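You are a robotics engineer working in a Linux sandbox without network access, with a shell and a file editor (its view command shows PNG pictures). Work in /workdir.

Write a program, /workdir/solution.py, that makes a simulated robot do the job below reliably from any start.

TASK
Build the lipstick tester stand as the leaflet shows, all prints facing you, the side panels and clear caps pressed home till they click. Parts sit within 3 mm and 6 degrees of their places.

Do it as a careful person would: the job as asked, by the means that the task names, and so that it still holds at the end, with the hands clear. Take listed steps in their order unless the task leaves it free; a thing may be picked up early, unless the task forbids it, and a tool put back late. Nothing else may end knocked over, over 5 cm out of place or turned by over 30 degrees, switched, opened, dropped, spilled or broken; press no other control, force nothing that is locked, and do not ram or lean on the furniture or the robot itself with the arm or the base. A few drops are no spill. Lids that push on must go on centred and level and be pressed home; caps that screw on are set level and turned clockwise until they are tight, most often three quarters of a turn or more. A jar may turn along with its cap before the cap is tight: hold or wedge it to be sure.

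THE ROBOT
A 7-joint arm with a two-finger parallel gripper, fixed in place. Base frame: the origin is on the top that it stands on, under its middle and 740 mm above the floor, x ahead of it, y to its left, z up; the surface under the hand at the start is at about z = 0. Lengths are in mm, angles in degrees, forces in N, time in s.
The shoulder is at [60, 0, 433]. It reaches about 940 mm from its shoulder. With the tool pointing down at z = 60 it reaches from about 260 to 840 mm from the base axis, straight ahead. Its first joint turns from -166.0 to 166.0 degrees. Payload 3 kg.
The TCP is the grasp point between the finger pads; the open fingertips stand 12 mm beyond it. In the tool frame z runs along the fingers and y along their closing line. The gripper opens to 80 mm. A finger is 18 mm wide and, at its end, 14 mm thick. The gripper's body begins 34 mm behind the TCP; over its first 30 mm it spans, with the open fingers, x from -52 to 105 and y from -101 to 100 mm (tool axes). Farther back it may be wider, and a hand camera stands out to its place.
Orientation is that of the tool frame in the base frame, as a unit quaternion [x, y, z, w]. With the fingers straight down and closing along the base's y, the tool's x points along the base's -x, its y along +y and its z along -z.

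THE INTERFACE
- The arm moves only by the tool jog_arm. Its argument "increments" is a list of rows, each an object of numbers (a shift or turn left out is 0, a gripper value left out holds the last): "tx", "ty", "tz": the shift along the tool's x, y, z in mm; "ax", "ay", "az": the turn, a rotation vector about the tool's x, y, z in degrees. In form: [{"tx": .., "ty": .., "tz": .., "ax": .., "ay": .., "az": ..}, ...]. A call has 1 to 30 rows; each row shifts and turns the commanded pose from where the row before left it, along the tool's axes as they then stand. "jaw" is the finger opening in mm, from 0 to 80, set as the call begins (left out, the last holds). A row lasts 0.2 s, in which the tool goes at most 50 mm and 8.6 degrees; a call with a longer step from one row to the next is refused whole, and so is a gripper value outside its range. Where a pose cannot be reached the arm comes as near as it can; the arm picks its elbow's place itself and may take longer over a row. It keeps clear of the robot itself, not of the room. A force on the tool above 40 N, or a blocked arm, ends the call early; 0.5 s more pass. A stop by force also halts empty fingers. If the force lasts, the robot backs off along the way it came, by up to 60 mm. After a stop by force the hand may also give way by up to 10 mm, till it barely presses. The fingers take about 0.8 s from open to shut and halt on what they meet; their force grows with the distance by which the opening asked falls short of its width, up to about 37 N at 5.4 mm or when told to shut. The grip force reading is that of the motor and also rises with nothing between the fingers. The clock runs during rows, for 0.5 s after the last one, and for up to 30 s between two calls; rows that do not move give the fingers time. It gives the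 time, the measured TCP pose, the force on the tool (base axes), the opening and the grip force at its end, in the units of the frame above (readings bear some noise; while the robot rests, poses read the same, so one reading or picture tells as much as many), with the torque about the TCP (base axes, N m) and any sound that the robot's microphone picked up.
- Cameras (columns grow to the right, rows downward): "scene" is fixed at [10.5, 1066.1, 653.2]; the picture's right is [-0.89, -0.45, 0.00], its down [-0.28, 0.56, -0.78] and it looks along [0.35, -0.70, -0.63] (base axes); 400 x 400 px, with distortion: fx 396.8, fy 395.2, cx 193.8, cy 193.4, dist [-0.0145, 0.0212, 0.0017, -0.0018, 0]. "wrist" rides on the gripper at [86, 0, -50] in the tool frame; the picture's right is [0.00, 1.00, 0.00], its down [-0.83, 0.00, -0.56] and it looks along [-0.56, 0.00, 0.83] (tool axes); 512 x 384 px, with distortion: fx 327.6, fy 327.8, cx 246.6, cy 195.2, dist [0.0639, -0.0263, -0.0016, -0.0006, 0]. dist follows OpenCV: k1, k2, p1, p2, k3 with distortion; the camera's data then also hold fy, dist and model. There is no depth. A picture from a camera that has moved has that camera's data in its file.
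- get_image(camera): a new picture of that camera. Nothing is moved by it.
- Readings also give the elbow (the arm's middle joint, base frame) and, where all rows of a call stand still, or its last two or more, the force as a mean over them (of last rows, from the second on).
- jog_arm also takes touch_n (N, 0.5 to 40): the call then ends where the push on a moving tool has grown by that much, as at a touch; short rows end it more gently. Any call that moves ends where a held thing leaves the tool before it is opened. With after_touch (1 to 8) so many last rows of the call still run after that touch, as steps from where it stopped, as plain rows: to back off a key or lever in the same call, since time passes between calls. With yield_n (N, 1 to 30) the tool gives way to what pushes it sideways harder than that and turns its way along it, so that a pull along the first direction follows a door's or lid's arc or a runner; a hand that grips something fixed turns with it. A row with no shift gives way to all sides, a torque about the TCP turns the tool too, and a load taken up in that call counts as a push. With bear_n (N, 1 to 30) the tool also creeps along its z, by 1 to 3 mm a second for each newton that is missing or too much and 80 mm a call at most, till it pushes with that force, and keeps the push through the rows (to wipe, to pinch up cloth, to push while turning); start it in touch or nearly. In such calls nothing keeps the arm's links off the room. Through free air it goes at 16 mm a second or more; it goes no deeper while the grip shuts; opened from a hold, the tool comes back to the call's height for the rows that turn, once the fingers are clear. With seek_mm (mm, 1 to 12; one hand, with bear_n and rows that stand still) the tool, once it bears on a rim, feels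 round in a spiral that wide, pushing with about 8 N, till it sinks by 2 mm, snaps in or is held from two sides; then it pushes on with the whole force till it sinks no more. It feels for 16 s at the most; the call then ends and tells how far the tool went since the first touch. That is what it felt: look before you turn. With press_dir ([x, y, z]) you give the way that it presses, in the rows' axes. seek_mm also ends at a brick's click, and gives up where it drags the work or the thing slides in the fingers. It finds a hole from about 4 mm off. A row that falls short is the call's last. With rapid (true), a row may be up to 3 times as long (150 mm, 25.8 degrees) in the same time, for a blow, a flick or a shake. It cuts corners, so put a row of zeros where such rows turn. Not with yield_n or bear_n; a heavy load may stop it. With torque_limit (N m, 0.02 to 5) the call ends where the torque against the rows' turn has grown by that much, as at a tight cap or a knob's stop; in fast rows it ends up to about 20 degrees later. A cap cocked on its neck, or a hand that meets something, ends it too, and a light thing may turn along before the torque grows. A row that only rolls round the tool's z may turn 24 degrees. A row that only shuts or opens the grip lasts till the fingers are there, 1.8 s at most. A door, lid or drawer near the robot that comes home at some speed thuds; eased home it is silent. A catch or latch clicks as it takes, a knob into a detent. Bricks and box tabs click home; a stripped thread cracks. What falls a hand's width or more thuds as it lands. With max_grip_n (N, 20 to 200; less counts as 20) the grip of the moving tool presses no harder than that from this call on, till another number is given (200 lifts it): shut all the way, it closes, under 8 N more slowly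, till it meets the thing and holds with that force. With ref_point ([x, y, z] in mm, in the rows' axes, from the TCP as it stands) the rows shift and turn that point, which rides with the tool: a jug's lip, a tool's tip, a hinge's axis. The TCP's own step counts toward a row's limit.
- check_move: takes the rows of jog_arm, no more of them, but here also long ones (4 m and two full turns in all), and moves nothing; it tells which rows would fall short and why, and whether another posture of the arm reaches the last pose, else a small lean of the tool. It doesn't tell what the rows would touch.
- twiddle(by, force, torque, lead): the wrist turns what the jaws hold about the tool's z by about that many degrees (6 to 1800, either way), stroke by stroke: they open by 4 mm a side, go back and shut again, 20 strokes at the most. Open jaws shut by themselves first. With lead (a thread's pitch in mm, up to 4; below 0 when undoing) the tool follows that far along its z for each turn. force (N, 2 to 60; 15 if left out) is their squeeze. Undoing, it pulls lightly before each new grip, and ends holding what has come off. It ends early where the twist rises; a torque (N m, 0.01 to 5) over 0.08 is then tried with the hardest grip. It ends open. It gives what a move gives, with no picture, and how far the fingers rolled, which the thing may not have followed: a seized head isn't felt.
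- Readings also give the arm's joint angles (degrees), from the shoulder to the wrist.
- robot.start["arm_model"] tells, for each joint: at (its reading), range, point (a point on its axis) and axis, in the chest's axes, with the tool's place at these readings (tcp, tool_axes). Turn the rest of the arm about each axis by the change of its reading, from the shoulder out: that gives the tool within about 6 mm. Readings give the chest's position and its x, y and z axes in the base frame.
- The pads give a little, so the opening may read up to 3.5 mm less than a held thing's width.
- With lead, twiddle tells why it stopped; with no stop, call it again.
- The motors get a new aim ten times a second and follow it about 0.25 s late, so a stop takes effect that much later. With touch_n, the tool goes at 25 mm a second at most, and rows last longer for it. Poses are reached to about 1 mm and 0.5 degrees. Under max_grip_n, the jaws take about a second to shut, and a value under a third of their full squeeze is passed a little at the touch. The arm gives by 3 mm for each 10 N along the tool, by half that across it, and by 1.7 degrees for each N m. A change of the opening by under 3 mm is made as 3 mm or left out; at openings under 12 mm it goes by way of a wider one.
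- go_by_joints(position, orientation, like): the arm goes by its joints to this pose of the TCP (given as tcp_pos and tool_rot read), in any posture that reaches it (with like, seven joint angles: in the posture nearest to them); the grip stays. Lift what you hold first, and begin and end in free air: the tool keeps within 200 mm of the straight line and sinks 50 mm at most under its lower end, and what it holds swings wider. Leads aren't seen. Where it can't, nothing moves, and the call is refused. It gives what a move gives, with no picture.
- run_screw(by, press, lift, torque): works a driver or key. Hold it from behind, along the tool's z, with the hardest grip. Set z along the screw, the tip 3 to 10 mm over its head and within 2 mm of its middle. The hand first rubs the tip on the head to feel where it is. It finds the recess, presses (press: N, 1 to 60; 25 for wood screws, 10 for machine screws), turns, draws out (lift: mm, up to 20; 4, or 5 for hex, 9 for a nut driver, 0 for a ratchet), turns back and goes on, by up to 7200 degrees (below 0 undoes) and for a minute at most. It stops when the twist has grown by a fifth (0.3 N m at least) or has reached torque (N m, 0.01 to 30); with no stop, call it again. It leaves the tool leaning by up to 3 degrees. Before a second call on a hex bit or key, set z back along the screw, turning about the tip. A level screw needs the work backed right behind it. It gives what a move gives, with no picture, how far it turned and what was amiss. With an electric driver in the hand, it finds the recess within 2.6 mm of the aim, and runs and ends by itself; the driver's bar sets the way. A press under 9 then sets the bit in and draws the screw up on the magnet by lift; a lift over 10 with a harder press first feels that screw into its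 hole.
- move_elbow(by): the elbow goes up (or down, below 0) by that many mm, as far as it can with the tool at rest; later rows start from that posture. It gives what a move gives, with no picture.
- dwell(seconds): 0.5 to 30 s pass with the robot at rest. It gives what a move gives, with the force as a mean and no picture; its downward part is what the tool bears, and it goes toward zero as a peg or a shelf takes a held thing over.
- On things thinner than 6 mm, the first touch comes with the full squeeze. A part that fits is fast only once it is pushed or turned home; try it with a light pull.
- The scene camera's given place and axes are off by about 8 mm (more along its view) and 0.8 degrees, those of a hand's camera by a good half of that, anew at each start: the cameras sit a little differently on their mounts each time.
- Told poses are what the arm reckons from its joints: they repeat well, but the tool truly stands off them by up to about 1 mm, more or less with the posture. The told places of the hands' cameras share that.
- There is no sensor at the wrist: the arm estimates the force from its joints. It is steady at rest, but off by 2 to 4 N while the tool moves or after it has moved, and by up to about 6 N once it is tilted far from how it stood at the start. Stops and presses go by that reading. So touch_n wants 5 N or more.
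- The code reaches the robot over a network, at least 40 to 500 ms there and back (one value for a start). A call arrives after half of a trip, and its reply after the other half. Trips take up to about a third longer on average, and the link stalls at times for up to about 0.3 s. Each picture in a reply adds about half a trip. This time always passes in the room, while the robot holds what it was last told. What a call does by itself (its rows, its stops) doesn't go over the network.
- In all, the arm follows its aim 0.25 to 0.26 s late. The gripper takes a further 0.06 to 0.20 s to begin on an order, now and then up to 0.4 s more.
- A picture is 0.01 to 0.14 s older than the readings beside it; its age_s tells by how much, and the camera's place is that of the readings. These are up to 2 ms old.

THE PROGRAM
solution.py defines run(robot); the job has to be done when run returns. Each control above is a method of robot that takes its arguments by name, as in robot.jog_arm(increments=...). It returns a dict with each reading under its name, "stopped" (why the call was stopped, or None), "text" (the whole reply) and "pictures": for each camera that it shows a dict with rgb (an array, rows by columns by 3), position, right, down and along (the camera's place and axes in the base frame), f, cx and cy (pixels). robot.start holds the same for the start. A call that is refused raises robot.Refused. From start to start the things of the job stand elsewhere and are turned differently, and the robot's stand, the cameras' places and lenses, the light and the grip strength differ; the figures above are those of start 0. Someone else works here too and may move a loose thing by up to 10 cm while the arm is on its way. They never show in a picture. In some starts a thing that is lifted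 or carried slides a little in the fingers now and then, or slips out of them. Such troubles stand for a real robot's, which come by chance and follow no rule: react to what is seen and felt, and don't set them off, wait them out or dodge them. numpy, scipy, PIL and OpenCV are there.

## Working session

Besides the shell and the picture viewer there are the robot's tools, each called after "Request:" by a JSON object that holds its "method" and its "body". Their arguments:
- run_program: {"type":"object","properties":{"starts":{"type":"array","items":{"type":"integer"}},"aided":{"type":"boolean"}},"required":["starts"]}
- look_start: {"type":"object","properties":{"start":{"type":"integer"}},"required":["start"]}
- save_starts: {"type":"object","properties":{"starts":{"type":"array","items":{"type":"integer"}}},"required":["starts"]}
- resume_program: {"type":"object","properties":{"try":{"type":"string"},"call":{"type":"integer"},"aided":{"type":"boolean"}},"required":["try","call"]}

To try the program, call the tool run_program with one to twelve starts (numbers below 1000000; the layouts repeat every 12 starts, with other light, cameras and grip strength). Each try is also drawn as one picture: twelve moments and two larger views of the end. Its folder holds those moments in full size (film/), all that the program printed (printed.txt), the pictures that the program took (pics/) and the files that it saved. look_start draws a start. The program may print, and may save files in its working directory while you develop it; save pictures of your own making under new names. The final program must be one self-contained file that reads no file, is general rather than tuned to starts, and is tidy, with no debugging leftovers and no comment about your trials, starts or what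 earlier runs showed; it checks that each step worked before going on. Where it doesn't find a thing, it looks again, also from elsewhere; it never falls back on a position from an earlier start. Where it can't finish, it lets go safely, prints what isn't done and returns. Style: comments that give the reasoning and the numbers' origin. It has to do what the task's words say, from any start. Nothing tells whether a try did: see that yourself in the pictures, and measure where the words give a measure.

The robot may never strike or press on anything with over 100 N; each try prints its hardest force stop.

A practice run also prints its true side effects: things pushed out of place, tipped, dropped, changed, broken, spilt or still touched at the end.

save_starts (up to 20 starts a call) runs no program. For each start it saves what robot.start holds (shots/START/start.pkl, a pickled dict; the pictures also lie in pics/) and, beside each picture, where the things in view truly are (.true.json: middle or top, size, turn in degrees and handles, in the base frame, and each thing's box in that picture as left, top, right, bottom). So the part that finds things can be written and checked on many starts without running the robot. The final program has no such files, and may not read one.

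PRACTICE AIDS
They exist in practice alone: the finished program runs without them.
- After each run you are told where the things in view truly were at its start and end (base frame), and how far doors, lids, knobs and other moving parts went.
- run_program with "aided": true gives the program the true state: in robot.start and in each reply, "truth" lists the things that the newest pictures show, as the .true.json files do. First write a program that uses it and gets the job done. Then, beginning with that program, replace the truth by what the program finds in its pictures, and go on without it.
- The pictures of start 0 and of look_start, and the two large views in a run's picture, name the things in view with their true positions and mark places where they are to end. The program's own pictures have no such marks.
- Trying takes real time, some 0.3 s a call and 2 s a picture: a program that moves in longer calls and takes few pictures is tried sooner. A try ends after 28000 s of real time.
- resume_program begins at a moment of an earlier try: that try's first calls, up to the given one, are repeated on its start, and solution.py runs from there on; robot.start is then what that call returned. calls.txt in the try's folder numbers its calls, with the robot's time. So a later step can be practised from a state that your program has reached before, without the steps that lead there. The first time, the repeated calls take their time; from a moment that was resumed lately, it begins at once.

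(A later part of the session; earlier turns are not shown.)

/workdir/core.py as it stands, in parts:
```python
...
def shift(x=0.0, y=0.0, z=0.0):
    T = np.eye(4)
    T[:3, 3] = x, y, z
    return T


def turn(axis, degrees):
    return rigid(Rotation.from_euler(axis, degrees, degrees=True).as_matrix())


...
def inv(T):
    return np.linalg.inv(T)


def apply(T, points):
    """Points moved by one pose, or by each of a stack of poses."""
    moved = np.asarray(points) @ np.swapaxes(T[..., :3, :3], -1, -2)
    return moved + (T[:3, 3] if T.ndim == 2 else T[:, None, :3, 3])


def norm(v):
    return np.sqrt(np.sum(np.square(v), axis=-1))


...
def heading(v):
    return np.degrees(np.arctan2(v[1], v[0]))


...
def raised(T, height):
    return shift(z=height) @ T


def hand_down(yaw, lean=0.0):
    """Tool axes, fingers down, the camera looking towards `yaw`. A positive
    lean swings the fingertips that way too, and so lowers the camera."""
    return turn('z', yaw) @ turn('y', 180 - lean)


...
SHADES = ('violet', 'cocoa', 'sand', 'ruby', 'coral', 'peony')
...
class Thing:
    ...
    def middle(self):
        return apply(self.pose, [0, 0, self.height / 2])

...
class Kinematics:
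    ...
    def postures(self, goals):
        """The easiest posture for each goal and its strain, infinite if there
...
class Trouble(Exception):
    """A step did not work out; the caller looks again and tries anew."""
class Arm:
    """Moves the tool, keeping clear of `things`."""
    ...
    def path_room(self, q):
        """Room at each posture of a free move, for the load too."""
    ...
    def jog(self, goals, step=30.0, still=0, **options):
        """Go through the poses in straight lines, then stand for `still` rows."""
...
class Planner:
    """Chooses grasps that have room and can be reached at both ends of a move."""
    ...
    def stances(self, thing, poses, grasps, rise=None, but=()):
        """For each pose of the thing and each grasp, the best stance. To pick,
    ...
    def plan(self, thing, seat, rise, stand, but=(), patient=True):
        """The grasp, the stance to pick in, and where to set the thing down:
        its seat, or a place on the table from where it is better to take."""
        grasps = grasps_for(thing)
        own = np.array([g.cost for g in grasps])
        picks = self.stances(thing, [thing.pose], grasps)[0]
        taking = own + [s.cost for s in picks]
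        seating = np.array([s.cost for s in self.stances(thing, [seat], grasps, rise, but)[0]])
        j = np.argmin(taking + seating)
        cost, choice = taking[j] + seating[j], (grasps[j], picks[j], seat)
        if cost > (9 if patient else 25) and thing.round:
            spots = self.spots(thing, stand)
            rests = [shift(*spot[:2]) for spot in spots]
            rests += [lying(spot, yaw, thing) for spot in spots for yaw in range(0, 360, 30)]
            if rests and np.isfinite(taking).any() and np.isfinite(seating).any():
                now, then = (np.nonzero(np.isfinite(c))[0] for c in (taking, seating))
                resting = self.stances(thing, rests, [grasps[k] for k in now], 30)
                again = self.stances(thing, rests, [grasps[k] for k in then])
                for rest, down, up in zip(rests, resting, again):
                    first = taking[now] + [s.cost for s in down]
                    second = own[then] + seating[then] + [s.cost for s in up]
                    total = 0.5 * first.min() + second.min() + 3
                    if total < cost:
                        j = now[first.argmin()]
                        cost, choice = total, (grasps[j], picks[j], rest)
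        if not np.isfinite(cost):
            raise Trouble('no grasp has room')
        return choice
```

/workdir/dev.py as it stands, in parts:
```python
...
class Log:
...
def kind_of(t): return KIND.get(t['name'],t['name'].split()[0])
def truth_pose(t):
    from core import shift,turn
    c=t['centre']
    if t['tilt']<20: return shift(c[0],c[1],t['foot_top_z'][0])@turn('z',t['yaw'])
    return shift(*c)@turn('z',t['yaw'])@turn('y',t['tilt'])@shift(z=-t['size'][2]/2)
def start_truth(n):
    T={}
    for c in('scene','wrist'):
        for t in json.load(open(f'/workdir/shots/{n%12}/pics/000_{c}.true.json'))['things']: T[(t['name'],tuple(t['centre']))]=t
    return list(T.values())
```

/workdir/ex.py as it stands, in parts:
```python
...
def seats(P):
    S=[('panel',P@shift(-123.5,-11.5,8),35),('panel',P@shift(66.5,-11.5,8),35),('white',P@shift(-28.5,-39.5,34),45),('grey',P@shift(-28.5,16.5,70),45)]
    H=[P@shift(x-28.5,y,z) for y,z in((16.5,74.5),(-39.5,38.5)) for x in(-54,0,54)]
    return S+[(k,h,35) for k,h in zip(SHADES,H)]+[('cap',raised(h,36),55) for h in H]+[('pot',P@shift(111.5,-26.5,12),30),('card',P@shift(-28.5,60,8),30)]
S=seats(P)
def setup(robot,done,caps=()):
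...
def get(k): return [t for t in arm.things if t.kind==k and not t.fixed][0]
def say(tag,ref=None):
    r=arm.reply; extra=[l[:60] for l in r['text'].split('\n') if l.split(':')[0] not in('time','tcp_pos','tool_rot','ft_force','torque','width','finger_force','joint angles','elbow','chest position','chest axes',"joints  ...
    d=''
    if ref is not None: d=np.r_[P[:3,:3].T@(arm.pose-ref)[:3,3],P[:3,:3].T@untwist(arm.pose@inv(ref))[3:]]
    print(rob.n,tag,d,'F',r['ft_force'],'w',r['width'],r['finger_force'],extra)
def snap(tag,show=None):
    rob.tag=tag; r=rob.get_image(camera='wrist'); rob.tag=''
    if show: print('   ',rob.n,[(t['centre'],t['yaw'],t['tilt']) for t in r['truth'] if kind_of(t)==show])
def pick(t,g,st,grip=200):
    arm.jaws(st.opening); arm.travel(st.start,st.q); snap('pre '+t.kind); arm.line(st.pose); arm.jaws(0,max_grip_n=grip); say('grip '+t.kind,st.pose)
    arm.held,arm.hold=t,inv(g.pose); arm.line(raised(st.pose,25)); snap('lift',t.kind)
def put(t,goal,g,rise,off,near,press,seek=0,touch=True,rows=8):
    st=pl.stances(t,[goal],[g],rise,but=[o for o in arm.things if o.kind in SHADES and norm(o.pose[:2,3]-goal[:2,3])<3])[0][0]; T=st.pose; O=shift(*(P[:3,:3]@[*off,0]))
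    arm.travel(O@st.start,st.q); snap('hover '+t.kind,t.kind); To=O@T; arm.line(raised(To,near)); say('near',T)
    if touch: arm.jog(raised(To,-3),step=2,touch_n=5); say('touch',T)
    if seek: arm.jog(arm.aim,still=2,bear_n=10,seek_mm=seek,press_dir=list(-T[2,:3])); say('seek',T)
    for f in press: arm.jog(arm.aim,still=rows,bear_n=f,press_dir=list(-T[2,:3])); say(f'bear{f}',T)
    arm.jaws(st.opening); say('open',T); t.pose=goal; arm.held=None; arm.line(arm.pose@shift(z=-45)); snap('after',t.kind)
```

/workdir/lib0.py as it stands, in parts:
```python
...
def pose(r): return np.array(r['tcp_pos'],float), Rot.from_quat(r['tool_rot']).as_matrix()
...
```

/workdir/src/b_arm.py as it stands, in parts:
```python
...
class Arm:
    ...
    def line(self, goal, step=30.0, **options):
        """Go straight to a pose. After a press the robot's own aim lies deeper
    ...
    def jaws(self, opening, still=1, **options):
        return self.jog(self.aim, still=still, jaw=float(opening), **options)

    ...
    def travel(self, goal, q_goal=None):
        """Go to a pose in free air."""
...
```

View /workdir/v/a.png

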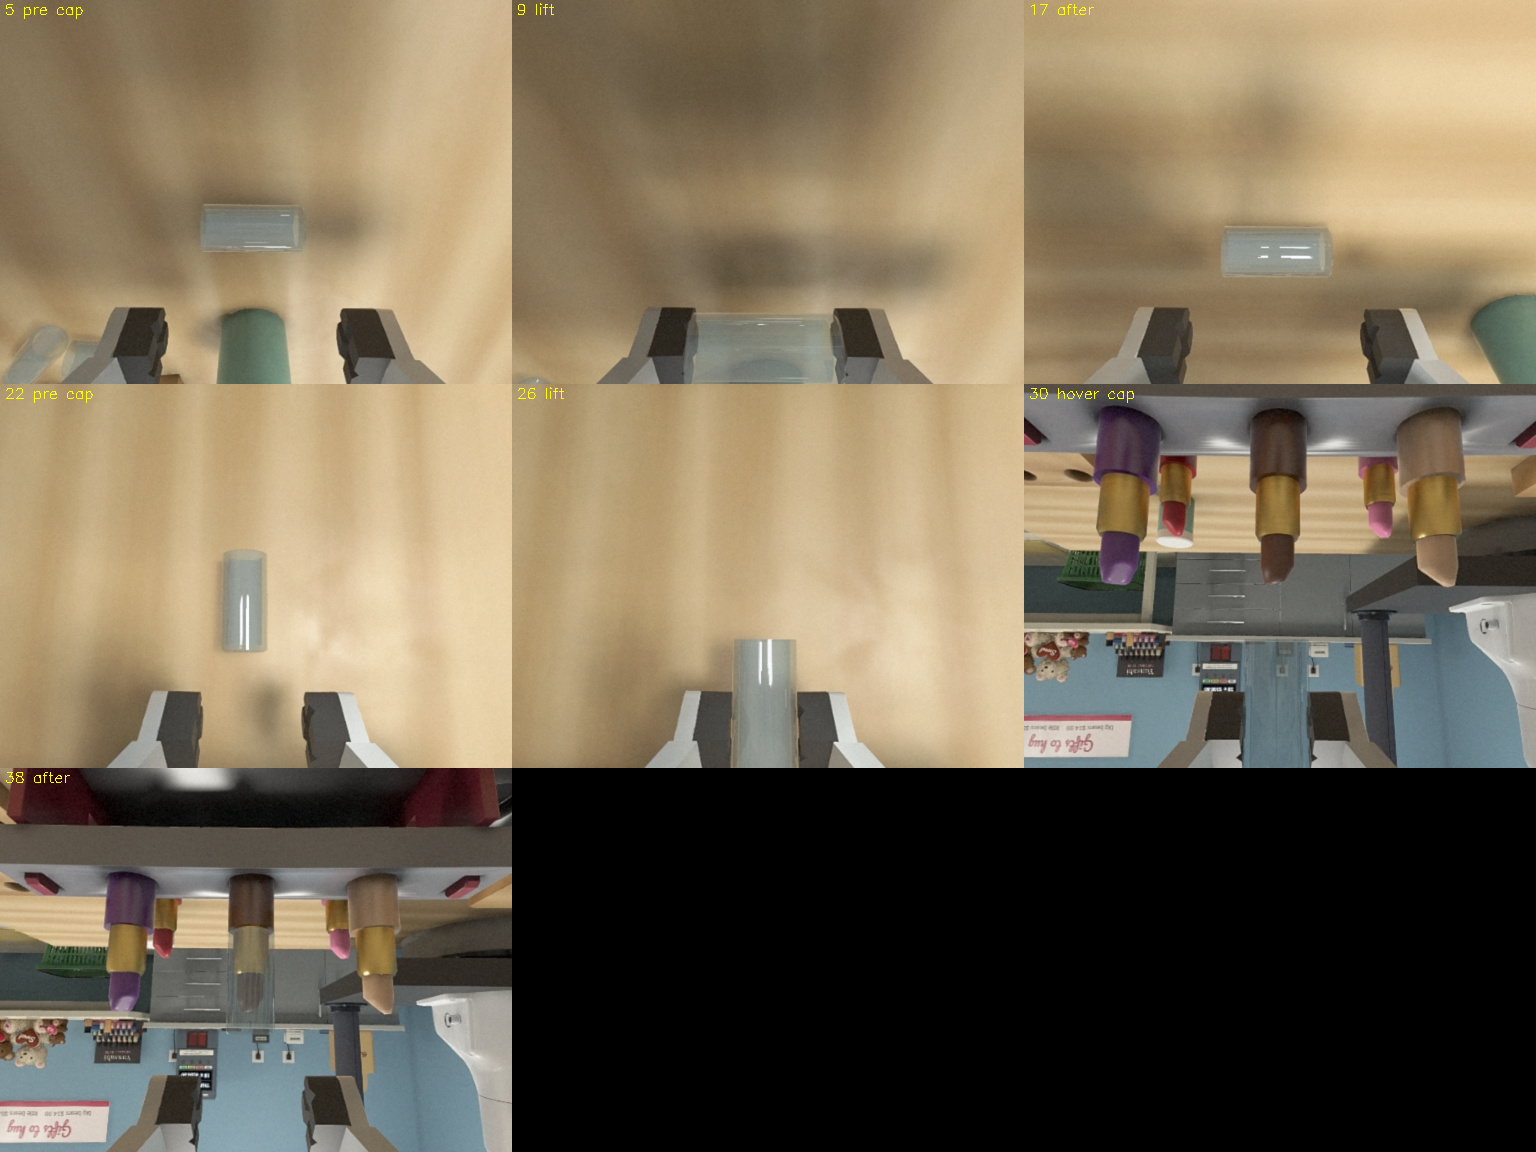

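```bash
cd /workdir && tail -n 1 runs/015_start0/calls.txt; cat > solution.py <<'E'
import sys,time,traceback
sys.path.insert(0,'/workdir')
from ex import *
def run(robot):
    rob,arm,pl=setup(robot,10,[((130,401),172),((482,402),-71),((534,572),-161)])
    k,seat,rise=S[11]; t=get(k); t.pose=seat; t.fixed=True
    T=shift(*seat[:3,3])@shift(z=44+12.7)@hand_down(0)
    arm.travel(raised(T,15)); arm.jaws(0,max_grip_n=200); snap('x')
    arm.jog(raised(T,-3),step=2,touch_n=5); say('touch',T)
    for f in(6,10,14,18,24): arm.jog(arm.aim,still=6,bear_n=f); say(f'bear{f}',T)
    arm.line(raised(T,30)); snap('after','cap')
    arm.jog(raised(T,-3),step=2,touch_n=5); say('touch',T);arm.line(raised(T,30))
    for i in(16,17):
        k,seat,rise=S[i]; t=get(k)
        g,st,to=pl.plan(t,seat,rise,P,patient=False); assert to is seat
        pick(t,g,st); put(t,seat,g,rise,(0,0),18,[6,12]); t.fixed=True
E
```

```text
229 339.2 s get_image
```

Request:
{"method": "resume_program", "body": {"try": "015_start0", "call": 229, "aided": true}}

```text
start 0: the program ran to its end; ended at 428 s after 56 calls; force stops 0; side effects: none; picture: runs/016_start0/film.png
truly, at the start (base frame, mm): lipstick stand plinth middle [381.0, 347.0, 10.0], turned -90.0 degrees; white tier bar middle [198.0, 327.0, 9.0], turned -88.0 degrees; ruby tester lipstick middle [164.0, 555.0, 38.0], turned 131.0 degrees; coral tester lipstick middle [135.0, 652.0, 38.0], turned 151.0 degrees; peony tester lipstick middle [482.0, 523.0, 38.0], turned -24.0 degrees; grey tier bar middle [255.0, 350.0, 9.0], turned -90.0 degrees; violet tester lipstick middle [76.0, 707.0, 38.0], turned 88.0 degrees; cocoa tester lipstick middle [434.0, 535.0, 38.0], turned 35.0 degrees; sand tester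 lipstick middle [280.0, 711.0, 38.0], turned -133.0 degrees; header card middle [383.0, 53.0, 104.0], turned -91.0 degrees; applicator pot middle [141.0, 489.0, 27.0], turned 25.0 degrees; stepped side panel middle [277.0, 96.0, 58.0], turned -91.0 degrees; stepped side panel middle [275.0, 16.0, 58.0], turned -91.0 degrees; clear lipstick cap middle [130.0, 401.0, 11.0], turned 172.0 degrees; clear lipstick cap middle [482.0, 402.0, 11.0], turned -71.0 degrees; clear lipstick cap middle [534.0, 572.0, 11.0], turned -161.0 degrees
truly, at the end (base frame, mm): lipstick stand plinth middle [380.0, 347.0, 10.0], turned -90.0 degrees; white tier bar middle [340.0, 374.0, 43.0], turned -90.0 degrees; ruby tester lipstick middle [340.0, 429.0, 76.0], turned 150.0 degrees; coral tester lipstick middle [340.0, 374.0, 76.0], turned -88.0 degrees; peony tester lipstick middle [341.0, 319.0, 76.0], turned 180.0 degrees; grey tier bar middle [395.0, 375.0, 79.0], turned -90.0 degrees; violet tester lipstick middle [395.0, 430.0, 112.0], turned 45.0 degrees; cocoa tester lipstick middle [395.0, 375.0, 112.0], turned -45.0 degrees; sand tester lipstick middle [395.0, 320.0, 112.0], turned -150.0 degrees; header card middle [437.0, 376.0, 106.0], turned -90.0 degrees; applicator pot middle [353.0, 235.0, 37.0], turned 75.0 degrees; stepped side panel middle [367.0, 470.0, 50.0], turned -90.0 degrees; stepped side panel middle [368.0, 280.0, 50.0], turned -90.0 degrees; clear lipstick cap middle [395.0, 375.0, 132.0], turned 15.0 degrees; clear lipstick cap middle [482.0, 402.0, 11.0], turned -71.0 degrees; clear lipstick cap middle [534.0, 572.0, 11.0], turned -161.0 degrees
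N']
8 bear10 [-1.1  0.4  0.4  0.1  0.1 -0.2] F [-1.4, 0.0, 10.9] w 0.0 28.6 ['stops so far: 1, the hardest at 40 N']
9 bear14 [-0.9  0.6  0.3  0.1  0.2 -0.2] F [-1.5, -0.5, 14.0] w 0.0 29.2 ['stops so far: 1, the hardest at 40 N']
10 bear18 [-1.3  1.  -0.9  0.1  0.3 -0.2] F [-1.9, -0.6, 19.2] w 0.0 28.8 ['heard: snap', 'stops so far: 1, the hardest at 40 N']
11 bear24 [-1.8  1.1 -1.   0.2  0.3 -0.2] F [-1.2, -1.4, 22.6] w 0.0 28.4 ['stops so far: 1, the hardest at 40 N']
    14 [([395.0, 375.0, 132.0], 15.0, 0), ([482.0, 402.0, 11.0], -71.0, 90), ([534.0, 572.0, 11.0], -161.0, 90)]
15 touch [ 0.1  0.4 -0.6 -0.   0.  -0.1] F [-0.2, -0.9, 4.3] w 0.0 28.8 ['stops so far: 1, the hardest at 40 N', 'stopped in row 17: the force on the tool changed by as much ']
22 grip pot [ 0.9 -0.3  0.1  0.1  0.  -0.1] F [0.1, 0.2, 2.2] w 39.6 36.9 ['stops so far: 1, the hardest at 40 N']
    24 [([142.0, 489.0, 53.0], 25.0, 0)]
    27 [([352.0, 235.0, 69.0], 75.0, 0)]
28 near [-0.4 -0.6 17.4 -0.  -0.2 -0.1] F [-1.0, -0.3, 1.0] w 39.6 36.9 ['stops so far: 1, the hardest at 40 N']
29 touch [-0.  -0.5  5.7 -0.  -0.2 -0.1] F [-0.1, 0.1, 1.4] w 39.6 37.0 ['stops so far: 1, the hardest at 40 N', 'stopped in row 9: the force on the tool changed by as much a']
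30 bear6 [ 0.2 -0.1 -0.2 -0.  -0.2 -0.1] F [-0.6, 1.4, 2.6] w 39.6 37.0 ['stops so far: 1, the hardest at 40 N']
31 bear12 [-0.  -0.3 -2.1  0.2 -0.  -0.1] F [-1.1, -0.1, 11.4] w 39.6 36.7 ['stops so far: 1, the hardest at 40 N']
32 open [ 0.1 -0.3 -2.  -0.  -0.2 -0.1] F [-1.4, 0.1, 3.1] w 51.6 0.0 ['stops so far: 1, the hardest at 40 N']
    35 [([353.0, 235.0, 37.0], 75.0, 0)]
42 grip card [ 0.  -0.6 -0.3 -0.1 -0.3  0. ] F [0.4, 2.6, 2.3] w 2.7 37.0 ['stops so far: 1, the hardest at 40 N']
    44 [([382.0, 53.0, 129.0], -91.0, 0)]
    48 [([439.0, 376.0, 139.0], -90.0, 0)]
49 near [-0.8 -0.6 18.3 -0.  -0.  -0. ] F [0.1, 0.8, 1.3] w 2.7 37.1 ['stops so far: 1, the hardest at 40 N']
50 touch [-0.9  0.3  9.3 -0.  -0.  -0. ] F [1.0, -0.8, 2.9] w 2.7 37.0 ['stops so far: 1, the hardest at 40 N', 'stopped in row 7: the force on the tool changed by as much a']
51 bear6 [-0.7  0.5  9.1 -0.  -0.  -0. ] F [1.4, -2.5, 5.3] w 2.7 36.9 ['stops so far: 1, the hardest at 40 N']
52 bear12 [-0.6  0.8  9.  -0.1  0.  -0.1] F [0.5, -6.0, 10.9] w 2.7 36.8 ['stops so far: 1, the hardest at 40 N']
53 open [-0.6  0.6  9.  -0.1  0.  -0.1] F [0.7, -0.4, 2.6] w 14.7 0.1 ['stops so far: 1, the hardest at 40 N']
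    56 [([437.0, 376.0, 106.0], -90.0, 2)]
```

```bash
cd /workdir
python - <<'E'
from core import *; from dev import *
np.set_printoptions(suppress=True,linewidth=220,precision=0)
for n in range(12):
    T=start_truth(n); P=truth_pose([t for t in T if kind_of(t)=='plinth'][0]); az=heading(P[:3,3])
    X=apply(inv(P),np.array([t['centre'] for t in T]))
    g=lambda k:[apply(inv(P),t['centre'])[:2].round().tolist()+[round((t['yaw']-heading(P[:3,0])+180)%360-180)] for t in T if kind_of(t)==k]
    print(n,P[:2,3],'az',round(az),'front-az',round((heading(P[:3,1])-az+180)%360-180),X.min(0)[:2],X.max(0)[:2],'card',g('card'),'pan',g('panel'),'w',g('white'),'g',g('grey'))
E
```

```text
0 [381. 347.] az 42 front-az -42 [-364. -305.] [331. 153.] card [[294.0, 2.0, -1]] pan [[251.0, -104.0, -1], [331.0, -106.0, -1]] w [[20.0, -183.0, 2]] g [[-3.0, -126.0, 0]]
1 [585.  46.] az 4 front-az -49 [-368. -343.] [313. 115.] card [[276.0, 6.0, -1]] pan [[233.0, -99.0, -1], [313.0, -101.0, -1]] w [[11.0, -274.0, 117]] g [[21.0, -127.0, 0]]
2 [597.  91.] az 9 front-az -60 [-316. -375.] [317.  76.] card [[271.0, 70.0, 4]] pan [[237.0, -39.0, 4], [317.0, -34.0, 4]] w [[5.0, -212.0, 9]] g [[-14.0, -132.0, 11]]
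3 [ 349. -391.] az -48 front-az -42 [-383. -291.] [310. 143.] card [[271.0, -27.0, -1]] pan [[230.0, -133.0, -1], [310.0, -134.0, -1]] w [[18.0, -226.0, -5]] g [[41.0, -139.0, -2]]
4 [578.  38.] az 4 front-az -48 [-394. -315.] [305. 173.] card [[271.0, 66.0, -3]] pan [[225.0, -39.0, -3], [305.0, -43.0, -3]] w [[-5.0, -215.0, -176]] g [[50.0, -312.0, -176]]
5 [409. 342.] az 40 front-az -44 [-376. -285.] [330. 126.] card [[270.0, 42.0, 11]] pan [[251.0, -71.0, 11], [330.0, -55.0, 11]] w [[-32.0, -285.0, -47]] g [[-12.0, -141.0, 3]]
6 [500.  33.] az 4 front-az -49 [-371. -330.] [309. 164.] card [[279.0, 31.0, -5]] pan [[229.0, -72.0, -5], [309.0, -78.0, -5]] w [[-32.0, -176.0, -4]] g [[-6.0, -118.0, 179]]
7 [ 334. -370.] az -48 front-az -42 [-394. -289.] [331. 176.] card [[291.0, 19.0, 0]] pan [[251.0, -88.0, 0], [331.0, -88.0, 0]] w [[-29.0, -190.0, -3]] g [[-4.0, -112.0, -1]]
8 [574.  61.] az 6 front-az -48 [-315. -292.] [300. 133.] card [[273.0, 20.0, -7]] pan [[220.0, -82.0, -7], [300.0, -91.0, -7]] w [[13.0, -292.0, 68]] g [[204.0, -260.0, 166]]
9 [ 447. -331.] az -37 front-az -53 [-368. -306.] [347. 113.] card [[309.0, 59.0, -1]] pan [[267.0, -47.0, -1], [347.0, -49.0, -1]] w [[29.0, -213.0, -2]] g [[51.0, -132.0, -7]]
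10 [501. -29.] az -3 front-az -44 [-409. -293.] [324. 135.] card [[264.0, 68.0, 11]] pan [[246.0, -44.0, 11], [324.0, -29.0, 11]] w [[93.0, -293.0, 9]] g [[7.0, -113.0, 4]]
11 [371. 341.] az 43 front-az -41 [-378. -311.] [297. 155.] card [[264.0, 81.0, -4]] pan [[217.0, -24.0, -4], [297.0, -28.0, -4]] w [[50.0, -143.0, -10]] g [[42.0, -284.0, -5]]
```

```bash
cd /workdir && cat > collect.py <<'E'
import sys,time,traceback
sys.path.insert(0,'/workdir')
from core import *
from dev import *
from ex import seats
CAM=shift(86,0,-50.7)@turn('y',-34.3)
def run(robot):
    rob=Log(robot); arm=Arm(rob); pl=Planner(arm); rng=np.random.default_rng(int(rob.start['tcp_pos'][0]*10))
    def snap(tag):
        rob.tag=tag; r=rob.get_image(camera='wrist'); rob.tag=''; return r['truth']
    T={(t['name'],tuple(t['centre'])):t for t in rob.start['truth']}
    p0=[t for t in T.values() if kind_of(t)=='plinth'][0]['centre']
    n=[n for n in range(12) if any(t['centre']==p0 for t in start_truth(n))][0]
    things=[Thing(kind_of(t),truth_pose(t)) for t in start_truth(n)]; arm.things+=things
    pli=[t for t in things if t.kind=='plinth'][0]; P=pli.pose; py=heading(P[:3,0])
    arm.things+=[Thing('leaflet',P@shift(55,150)@turn('x',-25),25),Thing('easel',P@shift(55,150),10)]
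    def view(tg,d,yaws,leans,tag):
        C=np.array([shift(*tg)@hand_down(y,l)@turn('y',-34.3)@shift(z=-d)@inv(CAM) for y in yaws for l in leans])
        q,s=arm.kin.postures(C); ok=np.isfinite(s)
        if ok.any(): s[ok]+=np.where(arm.path_room(q[ok])<20,np.inf,0)+np.abs(q[ok]-arm.q).max(1)/60
        i=s.argmin()
        if not np.isfinite(s[i]): print('no view',tag); return
        try: arm.travel(C[i],q[i])
        except Trouble as e: print(tag,e); return
        return snap(tag)
    c=apply(P,[0,0,20])
    for dy,l in((90,-10),(150,-20),(210,-15),(270,-10),(0,-15)): view(c,290,[py+dy+k for k in(-10,0,10)],[l,l-10],'cal')
    for x,y in((250,0),(200,-250),(-50,-260),(-300,-260),(-330,20),(-50,60)):
        tg=apply(P,[x,y,0]); view(tg,450,heading(tg)+np.array([-20,0,20]),[-25,-15],'survey')
    def truth_of(t,L,expect):
        c=[x for x in L if kind_of(x)==t.kind and not any(o is not t and o.kind==t.kind and norm(o.middle()-x['centre'])<8 for o in arm.things)]
        return min(c,key=lambda x:norm(np.array(x['centre'])-expect)) if c else None
    def held(t,tag):
        m=apply(arm.pose@arm.hold,[0,0,t.height/2+1.5*(t.kind in SHADES)]); x=truth_of(t,snap(tag+' '+t.kind),m)
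        if x is None: print('  ',rob.n,tag,t.kind,'unseen w',arm.width); return
        d=np.array(x['centre'])-m
        if norm(d)>2.5 or (x['tilt']>2 and t.kind!='cap'): print('  SLIP',rob.n,tag,t.kind,'base',d.round(1),'tool',(arm.pose[:3,:3].T@d).round(1),'tilt',x['tilt'],'w',arm.width)
    def down(f,**k): arm.jog(arm.aim,bear_n=f,press_dir=list(-arm.pose[2,:3]),**k)
    S=seats(P)
    for i,(k,seat0,rise) in enumerate(S):
        c=[t for t in things if t.kind==k and not t.fixed]
        if not c: continue
        t=c[0]; but=[o for o in things if k=='cap' and o.kind==SHADES[i-10]]; log=''
        for it in range(4):
            try:
                L=view(t.middle(),{'card':330,'white':260,'grey':260,'panel':220}.get(k,190),rng.uniform(0,360,12),[rng.uniform(-25,0),0],'look '+k)
                x=L and truth_of(t,L,t.middle())
                if x and norm(np.array(x['centre'])-t.middle())>4:
                    print('  MOVED at look',rob.n,k,t.middle().round(),x['centre'],x['yaw'],x['tilt']); t.pose=truth_pose(x)
                seat=seats(pli.pose)[i][1]
                g,st,to=pl.plan(t,seat,rise,P,but,patient=it==0)
                arm.jaws(st.opening); arm.travel(st.start,st.q); x=truth_of(t,snap('pre '+k),t.middle())
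                if x is None or norm(np.array(x['centre'])-t.middle())>4:
                    print('  MOVED at pre',rob.n,k,t.middle().round(),x and (x['centre'],x['yaw'],x['tilt']))
                    if x: t.pose=truth_pose(x)
                    continue
                arm.line(st.pose); arm.jaws(0,max_grip_n=20 if k=='cap' else 200)
                if abs(arm.width-g.width)>3: print('  MISSED',rob.n,k,arm.width); arm.jaws(st.opening); arm.line(st.start); continue
                arm.held,arm.hold=t,inv(g.pose); arm.line(raised(st.pose,25)); held(t,'lift')
                r=rise if to is seat else 30
                d=pl.stances(t,[to],[g],r,but)[0][0]; arm.travel(d.start,d.q); held(t,'hover')
                if arm.width<g.width-3: raise Trouble('lost')
                G=d.pose; gap=lambda:round(arm.pose[2,3]-G[2,3],1)
                arm.line(raised(G,r-12)); arm.jog(raised(G,-3),step=2,touch_n=5); log+=f' touch {gap()}'
                if to is seat and gap()>3:
                    down(12,still=8); log+=f' bear {gap()}'
                    if gap()>3: down(12,still=2,seek_mm=3); log+=f' seek {gap()}'
                if k=='panel': down(25,still=8); log+=f" press {gap()} {arm.reply.get('heard')}"
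                arm.jaws(d.opening); arm.held=None; t.pose=to; arm.line(arm.pose@shift(z=-55)); L=snap('after '+k)
                x=truth_of(t,L,t.middle()); log+=f" -> {x and ((np.array(x['centre'])-t.middle()).round(1),x['tilt'])}"
                for y in L:
                    if kind_of(y)=='plinth' and norm(np.array(y['centre'])-pli.middle())>1.2: log+=' plinth moved'; pli.pose=truth_pose(y)
                if to is seat: t.fixed=True; break
            except Trouble as e:
                print('  TROUBLE',rob.n,k,e,'|',arm.reply['text'][-300:].split('chest axes')[-1][50:].replace('\n',' '))
                if arm.held:
                    arm.held=None; x=truth_of(t,snap('lost '+k),t.middle()); print('     now',x and (x['centre'],x['yaw'],x['tilt']),arm.width)
                    arm.jaws(50); arm.jog(raised(arm.pose,40))
                    if x: t.pose=truth_pose(x)
                elif 'no grasp' in str(e): break
        print(rob.n,k,log)
        if not t.fixed and k in('panel','white','grey'): break
    print('\n'*3,rob.n,time.time()-rob.t0,time.process_time())
E
cp collect.py solution.py
```

```text
(no output)
```

Request:
{"method": "run_program", "body": {"starts": [13,14,15,16], "aided": true}}

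```text
start 13: the program ran to its end; ended at 793 s after 534 calls; force stops 0; side effects: none; picture: runs/017_start13/film.png
truly, at the start (base frame, mm): lipstick stand plinth middle [585.0, 46.0, 10.0], turned -135.0 degrees; white tier bar middle [383.0, 232.0, 9.0], turned -18.0 degrees; ruby tester lipstick middle [594.0, 228.0, 38.0], turned 79.0 degrees; coral tester lipstick middle [700.0, -1.0, 38.0], turned -9.0 degrees; peony tester lipstick middle [836.0, 217.0, 38.0], turned -93.0 degrees; grey tier bar middle [480.0, 121.0, 9.0], turned -135.0 degrees; violet tester lipstick middle [457.0, 391.0, 38.0], turned -144.0 degrees; cocoa tester lipstick middle [492.0, 296.0, 38.0], turned -35.0 degrees; sand tester lipstick middle [885.0, 266.0, 38.0], turned -69.0 degrees; header card middle [394.0, -154.0, 104.0], turned -136.0 degrees; applicator pot middle [316.0, 126.0, 27.0], turned 99.0 degrees; stepped side panel middle [350.0, -49.0, 58.0], turned -136.0 degrees; stepped side panel middle [292.0, -104.0, 58.0], turned -136.0 degrees; clear lipstick cap middle [548.0, 260.0, 11.0], turned 43.0 degrees; clear lipstick cap middle [505.0, 451.0, 11.0], turned -152.0 degrees; clear lipstick cap middle [579.0, 435.0, 11.0], turned -147.0 degrees
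truly, at the end (base frame, mm): lipstick stand plinth middle [585.0, 46.0, 10.0], turned -135.0 degrees; white tier bar middle [578.0, 95.0, 43.0], turned -135.0 degrees; ruby tester lipstick middle [617.0, 134.0, 76.0], turned -75.0 degrees; coral tester lipstick middle [700.0, -1.0, 38.0], turned -9.0 degrees; peony tester lipstick middle [539.0, 56.0, 76.0], turned 30.0 degrees; grey tier bar middle [617.0, 55.0, 79.0], turned -135.0 degrees; violet tester lipstick middle [656.0, 94.0, 112.0], turned 90.0 degrees; cocoa tester lipstick middle [618.0, 56.0, 112.0], turned -150.0 degrees; sand tester lipstick middle [579.0, 16.0, 112.0], turned 1.0 degrees; header card middle [651.0, 21.0, 106.0], turned -135.0 degrees; applicator pot middle [488.0, -14.0, 37.0], turned -74.0 degrees; stepped side panel middle [664.0, 142.0, 50.0], turned -135.0 degrees; stepped side panel middle [530.0, 8.0, 50.0], turned -135.0 degrees; clear lipstick cap middle [498.0, 136.0, 11.0], turned 73.0 degrees; clear lipstick cap middle [540.0, 56.0, 98.0], turned 150.0 degrees; clear lipstick cap middle [579.0, 435.0, 11.0], turned -147.0 degrees
r 1.5 press 0.4 snap -> (array([0.2, 0.9, 0. ]), 0)
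  MOVED at pre 89 white [383. 232.   9.] ([394.0, 283.0, 9.0], -18.0, 0)
110 white  touch 19.1 bear 18.8 seek -0.7 -> (array([-0.2,  0.9,  0. ]), 0)
130 grey  touch 19.1 bear 16.8 seek -0.3 -> (array([-0.8, -0.5,  0. ]), 0)
149 violet  touch -0.6 -> (array([-0. ,  0.3,  1.5]), 0)
169 cocoa  touch -1.2 -> (array([0.2, 0.5, 1.5]), 0)
211 sand  touch 0.5 -> (array([1.4, 2.2, 2. ]), 0) touch 10.9 bear -1.2 -> (array([ 0.4, -0.3,  1.5]), 0)
232 ruby  touch -0.2 -> (array([1.6, 1.7, 1.5]), 0)
  TROUBLE 236 coral no grasp has room | 0]]
236 coral 
257 peony  touch 11.5 bear -0.1 -> (array([-0. ,  0.1,  1.5]), 0)
  TROUBLE 265 cap a move fell short (None) | 2, -0.0001, 1.0]]
  TROUBLE 276 cap a move fell short (None) | 2, -0.0001, 1.0]]
  TROUBLE 287 cap a move fell short (None) | 2, -0.0001, 1.0]]
  TROUBLE 298 cap a move fell short (None) | 2, -0.0001, 1.0]]
298 cap 
  TROUBLE 309 cap a move fell short (None) | 2, -0.0001, 1.0]]
  TROUBLE 320 cap a move fell short (None) | 2, -0.0001, 1.0]]
  TROUBLE 331 cap a move fell short (None) | 2, -0.0001, 1.0]]
  TROUBLE 342 cap a move fell short (None) | 3, -0.0001, 1.0]]
342 cap 
  TROUBLE 353 cap a move fell short (None) | 2, -0.0001, 1.0]]
  TROUBLE 364 cap a move fell short (None) | 2, -0.0001, 1.0]]
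  TROUBLE 375 cap a move fell short (None) | 2, -0.0001, 1.0]]
  TROUBLE 386 cap a move fell short (None) | 2, -0.0001, 1.0]]
386 cap 
  TROUBLE 397 cap a move fell short (None) | 2, -0.0001, 1.0]]
  TROUBLE 408 cap a move fell short (None) | 2, -0.0001, 1.0]]
  TROUBLE 419 cap a move fell short (None) | 2, -0.0001, 1.0]]
  TROUBLE 430 cap a move fell short (None) | 2, -0.0001, 1.0]]
430 cap 
  TROUBLE 441 cap a move fell short (None) | 2, -0.0001, 1.0]]
  SLIP 456 lift cap base [-1.4 -0.5 -2.7] tool [-0.9  0.5  2.9] tilt 91 w 20.2
  SLIP 461 hover cap base [ 2.4 -1.2 -2.5] tool [-0.   0.8  3.5] tilt 1 w 20.2
466 cap  touch -4.9 -> (array([-79.2,  41.9, -85.5]), 90)
REFUSED go_by_joints [500.6, 448.3, 42.8] [43.4, 52.9, 0.4, 100.4, -140.1, 15.6, -26.7] {'position': [533.8, 58.9, 202.5], 'like': [25.9, 13.5, -13.2, 144.8, -118.7, 33.8, -203.4]} it found no way there; nothing moved
  SLIP 482 hover cap base [1.9 0.4 1.6] tool [-2.2  1.3  0.2] tilt 0 w 20.2
487 cap  touch -0.5 -> (array([1. , 0.1, 1.5]), 0)
509 pot  touch 5.9 bear -2.1 -> (array([ 0.6,  0.1, -2.2]), 0)
532 card  touch 9.5 bear -2.2 -> (array([ 3.4, -2.7, -2. ]), 3)



 532 802.0965194702148 104.363307333

start 14: the program ran to its end; ended at 571 s after 373 calls; force stops 0; side effects: none; picture: runs/017_start14/film.png
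truly, at the start (base frame, mm): lipstick stand plinth middle [597.0, 91.0, 10.0], turned -141.0 degrees; white tier bar middle [460.0, 253.0, 9.0], turned -132.0 degrees; ruby tester lipstick middle [469.0, 470.0, 38.0], turned 7.0 degrees; coral tester lipstick middle [890.0, 231.0, 38.0], turned -159.0 degrees; peony tester lipstick middle [796.0, 230.0, 38.0], turned -130.0 degrees; grey tier bar middle [525.0, 202.0, 9.0], turned -130.0 degrees; violet tester lipstick middle [840.0, 272.0, 38.0], turned 134.0 degrees; cocoa tester lipstick middle [803.0, 179.0, 38.0], turned 31.0 degrees; sand tester lipstick middle [398.0, 313.0, 38.0], turned -55.0 degrees; header card middle [431.0, -134.0, 104.0], turned -137.0 degrees; applicator pot middle [323.0, 251.0, 27.0], turned 19.0 degrees; stepped side panel middle [388.0, -28.0, 58.0], turned -137.0 degrees; stepped side panel middle [329.0, -82.0, 58.0], turned -137.0 degrees; clear lipstick cap middle [546.0, 507.0, 11.0], turned 82.0 degrees; clear lipstick cap middle [612.0, 320.0, 11.0], turned 153.0 degrees; clear lipstick cap middle [620.0, 526.0, 11.0], turned -122.0 degrees
truly, at the end (base frame, mm): lipstick stand plinth middle [597.0, 91.0, 10.0], turned -141.0 degrees; white tier bar middle [595.0, 140.0, 43.0], turned -141.0 degrees; ruby tester lipstick middle [638.0, 174.0, 76.0], turned 99.0 degrees; coral tester lipstick middle [890.0, 231.0, 38.0], turned -159.0 degrees; peony tester lipstick middle [552.0, 106.0, 76.0], turned 9.0 degrees; grey tier bar middle [630.0, 96.0, 79.0], turned -141.0 degrees; violet tester lipstick middle [672.0, 131.0, 112.0], turned -47.0 degrees; cocoa tester lipstick middle [629.0, 96.0, 112.0], turned 54.0 degrees; sand tester lipstick middle [587.0, 62.0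, 112.0], turned -7.0 degrees; header card middle [655.0, 65.0, 106.0], turned -141.0 degrees; applicator pot middle [494.0, 41.0, 37.0], turned 54.0 degrees; stepped side panel middle [685.0, 178.0, 50.0], turned -141.0 degrees; stepped side panel middle [538.0, 58.0, 50.0], turned -141.0 degrees; clear lipstick cap middle [672.0, 131.0, 134.0], turned 56.0 degrees; clear lipstick cap middle [629.0, 96.0, 134.0], turned 146.0 degrees; clear lipstick cap middle [587.0, 62.0, 134.0], turned -95.0 degrees
no view survey
54 panel  touch 11.1 bear 1.4 press 0.6 snap -> (array([-0.7,  0.3,  0. ]), 0)
  TROUBLE 62 panel there is no free way | 0]]
89 panel  touch 9.9 bear 1.2 press 0.3 snap -> (array([-0.1, -0.1,  0. ]), 0)
108 white  touch 0.0 -> (array([0.7, 0.4, 0. ]), 0)
130 grey  touch 19.4 bear 0.5 -> (array([-0.5, -0.1,  0. ]), 0)
150 violet  touch -0.3 -> (array([ 0.5, -0.1,  1.5]), 0)
169 cocoa  touch -0.5 -> (array([-0.5, -0.1,  1.5]), 0)
189 sand  touch -0.7 -> (array([ 0.4, -0.1,  1.5]), 0)
210 ruby  touch 12.1 bear 0.2 -> (array([ 0.7, -0.6,  1.5]), 0)
no view look coral
  TROUBLE 210 coral no grasp has room | 0]]
210 coral 
231 peony  touch 11.1 bear -0.9 -> (array([-0.3,  0.4,  1.5]), 0)
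  TROUBLE 271 cap a move fell short (None) | 0]]
293 cap  touch 0.2 -> (array([ 1.5, -2.1,  0.5]), 90) touch 0.3 touch 18.1 bear -0.6 -> (array([-0.5,  0.9,  1.5]), 0)
312 cap  touch -0.1 -> (array([-0.5, -0.1,  1.5]), 0)
333 cap  touch 2.3 -> (array([-0.6, -0.1,  1.5]), 0)
353 pot  touch -2.6 -> (array([ 0.3, -0.4, -2.2]), 0)
373 card  touch -1.9 -> (array([-1.9,  2.7, -2. ]), 2)



 373 646.099161863327 82.868208924

start 15: the program ran to its end; ended at 79 s after 49 calls; force stops 0; side effects: none; picture: runs/017_start15/film.png
truly, at the start (base frame, mm): lipstick stand plinth middle [349.0, -391.0, 10.0], turned -180.0 degrees; white tier bar middle [331.0, -165.0, 9.0], turned 175.0 degrees; ruby tester lipstick middle [713.0, -215.0, 38.0], turned 89.0 degrees; coral tester lipstick middle [485.0, -237.0, 38.0], turned 149.0 degrees; peony tester lipstick middle [546.0, -178.0, 38.0], turned 90.0 degrees; grey tier bar middle [308.0, -252.0, 9.0], turned 178.0 degrees; violet tester lipstick middle [622.0, -468.0, 38.0], turned -132.0 degrees; cocoa tester lipstick middle [686.0, -534.0, 38.0], turned 87.0 degrees; sand tester lipstick middle [490.0, -123.0, 38.0], turned 171.0 degrees; header card middle [78.0, -364.0, 104.0], turned 179.0 degrees; applicator pot middle [177.0, -100.0, 27.0], turned 20.0 degrees; stepped side panel middle [119.0, -258.0, 58.0], turned 179.0 degrees; stepped side panel middle [39.0, -257.0, 58.0], turned 179.0 degrees; clear lipstick cap middle [732.0, -314.0, 11.0], turned -35.0 degrees; clear lipstick cap middle [541.0, -460.0, 11.0], turned 16.0 degrees; clear lipstick cap middle [613.0, -119.0, 11.0], turned 46.0 degrees
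truly, at the end (base frame, mm): lipstick stand plinth middle [349.0, -391.0, 10.0], turned -180.0 degrees; white tier bar middle [331.0, -165.0, 9.0], turned 175.0 degrees; ruby tester lipstick middle [713.0, -215.0, 38.0], turned 89.0 degrees; coral tester lipstick middle [485.0, -237.0, 38.0], turned 149.0 degrees; peony tester lipstick middle [546.0, -178.0, 38.0], turned 90.0 degrees; grey tier bar middle [308.0, -252.0, 9.0], turned 178.0 degrees; violet tester lipstick middle [622.0, -468.0, 38.0], turned -132.0 degrees; cocoa tester lipstick middle [686.0, -534.0, 38.0], turned 87.0 degrees; sand tester lipstick middle [490.0, -123.0, 38.0], turned 171.0 degrees; header card middle [78.0, -364.0, 104.0], turned 179.0 degrees; applicator pot middle [177.0, -100.0, 27.0], turned 20.0 degrees; stepped side panel middle [207.0, -285.0, 27.0], turned -180.0 degrees; stepped side panel middle [39.0, -257.0, 58.0], turned 179.0 degrees; clear lipstick cap middle [732.0, -314.0, 11.0], turned -35.0 degrees; clear lipstick cap middle [541.0, -460.0, 11.0], turned 16.0 degrees; clear lipstick cap middle [613.0, -119.0, 11.0], turned 46.0 degrees
no view survey
REFUSED go_by_joints [118.3, -266.4, 98.3] [-36.8, 26.0, -23.3, 154.2, 146.0, 8.1, -112.3] {'position': [456.1, -259.6, 210.4], 'like': [11.3, 20.0, -27.4, 144.9, 77.3, -8.3, 9.3]} it found no way there; nothing moved
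  TROUBLE 42 panel a move fell short (the held thing left the tool; the commanded pose is now the measured one) | 0.0, 1.0]] stopped: the held thing left the tool; the commanded pose is now the measured one
     now ([207.0, -285.0, 27.0], -180.0, 53) 0.0
  TROUBLE 48 panel no grasp has room | 0]]
48 panel 



 48 88.03706908226013 18.227615174

start 16: the program ran to its end; ended at 623 s after 386 calls; force stops 0; side effects: none; picture: runs/017_start16/film.png
truly, at the start (base frame, mm): lipstick stand plinth middle [578.0, 38.0, 10.0], turned -134.0 degrees; white tier bar middle [427.0, 191.0, 9.0], turned 50.0 degrees; ruby tester lipstick middle [776.0, 395.0, 38.0], turned 45.0 degrees; coral tester lipstick middle [904.0, 127.0, 38.0], turned -152.0 degrees; peony tester lipstick middle [835.0, 325.0, 38.0], turned -70.0 degrees; grey tier bar middle [319.0, 219.0, 9.0], turned 50.0 degrees; violet tester lipstick middle [387.0, 38.0, 38.0], turned 37.0 degrees; cocoa tester lipstick middle [525.0, 436.0, 38.0], turned -82.0 degrees; sand tester lipstick middle [436.0, 325.0, 38.0], turned 1.0 degrees; header card middle [437.0, -203.0, 104.0], turned -137.0 degrees; applicator pot middle [256.0, 36.0, 27.0], turned -1.0 degrees; stepped side panel middle [394.0, -97.0, 58.0], turned -137.0 degrees; stepped side panel middle [335.0, -152.0, 58.0], turned -137.0 degrees; clear lipstick cap middle [582.0, 463.0, 11.0], turned -26.0 degrees; clear lipstick cap middle [653.0, 447.0, 11.0], turned -137.0 degrees; clear lipstick cap middle [530.0, 201.0, 11.0], turned -143.0 degrees
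truly, at the end (base frame, mm): lipstick stand plinth middle [570.0, 38.0, 10.0], turned -132.0 degrees; white tier bar middle [559.0, 86.0, 43.0], turned -132.0 degrees; ruby tester lipstick middle [585.0, 145.0, 77.0], turned -57.0 degrees; coral tester lipstick middle [560.0, 86.0, 76.0], turned -102.0 degrees; peony tester lipstick middle [523.0, 45.0, 76.0], turned -117.0 degrees; grey tier bar middle [600.0, 48.0, 79.0], turned -132.0 degrees; cocoa tester lipstick middle [600.0, 48.0, 112.0], turned -109.0 degrees; sand tester lipstick middle [563.0, 7.0, 112.0], turned 108.0 degrees; header card middle [630.0, 22.0, 106.0], turned -132.0 degrees; applicator pot middle [476.0, -27.0, 37.0], turned -146.0 degrees; stepped side panel middle [643.0, 138.0, 50.0], turned -132.0 degrees; stepped side panel middle [516.0, -4.0, 50.0], turned -132.0 degrees; clear lipstick cap middle [637.0, 89.0, 96.0], turned 18.0 degrees; clear lipstick cap middle [719.0, 80.0, 10.0], turned 134.0 degrees; clear lipstick cap middle [530.0, 201.0, 11.0], turned -143.0 degrees; clear lipstick cap middle [481.0, 386.0, 11.0], turned 2.0 degrees
57 panel  touch 10.1 bear 9.8 seek -0.0 press -0.1 None -> (array([-0.5,  1.2,  0. ]), 0)
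81 panel  touch 9.8 bear 9.7 seek -0.4 press -0.5 None -> (array([-1.5,  0.8,  0. ]), 0) plinth moved
101 white  touch -0.5 -> (array([0.6, 1.1, 0. ]), 0)
121 grey  touch 0.0 -> (array([-0.7,  1. ,  0. ]), 0)
141 violet  touch -0.5 -> (array([-0.2,  0.1,  1.5]), 0)
161 cocoa  touch -0.4 -> (array([ 0.3, -0. ,  1.5]), 0)
184 sand  touch 12.1 bear -0.6 -> (array([-0.2,  0.8,  1.5]), 0)
205 ruby  touch -0.8 -> (array([0.1, 0.2, 1.5]), 0)
no view look coral
242 coral  touch 1.2 -> (array([0.2, 1.3, 2. ]), 0) plinth moved touch -0.4 -> (array([0.3, 0.4, 1.5]), 0)
263 peony  touch 11.7 bear 0.0 -> (array([-0.6, -0.5,  1.5]), 0)
  TROUBLE 291 cap a move fell short (None) | 4, -0.0002, 1.0]]
  SLIP 304 lift cap base [ 1.8  2.1 -0.3] tool [-2.   0.9 -1.7] tilt 90 w 20.0
  SLIP 307 hover cap base [-1.2  0.9  3.1] tool [-3.  -1.  -1.3] tilt 0 w 20.0
312 cap  touch 2.1 -> (array([ 2.2, -0.7,  0.5]), 90) touch -2.4 -> (array([ -0.5,   0.7, -36.5]), 0)
335 cap  touch 26.2 bear 24.3 seek 22.3 -> (array([ 34.7,  40.9, -36.5]), 0)
  TROUBLE 339 cap no grasp has room | 0]]
339 cap 
  TROUBLE 341 cap no grasp has room | 0]]
341 cap 
  TROUBLE 343 cap no grasp has room | 0]]
343 cap 
  TROUBLE 345 cap no grasp has room | 0]]
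345 cap 
364 pot  touch -1.9 -> (array([ 0.3,  0.1, -2.2]), 0)
386 card  touch 9.6 bear 8.9 seek -2.7 -> (array([-3.7,  3. , -2. ]), 3)



 386 720.0067942142487 90.04322134
```

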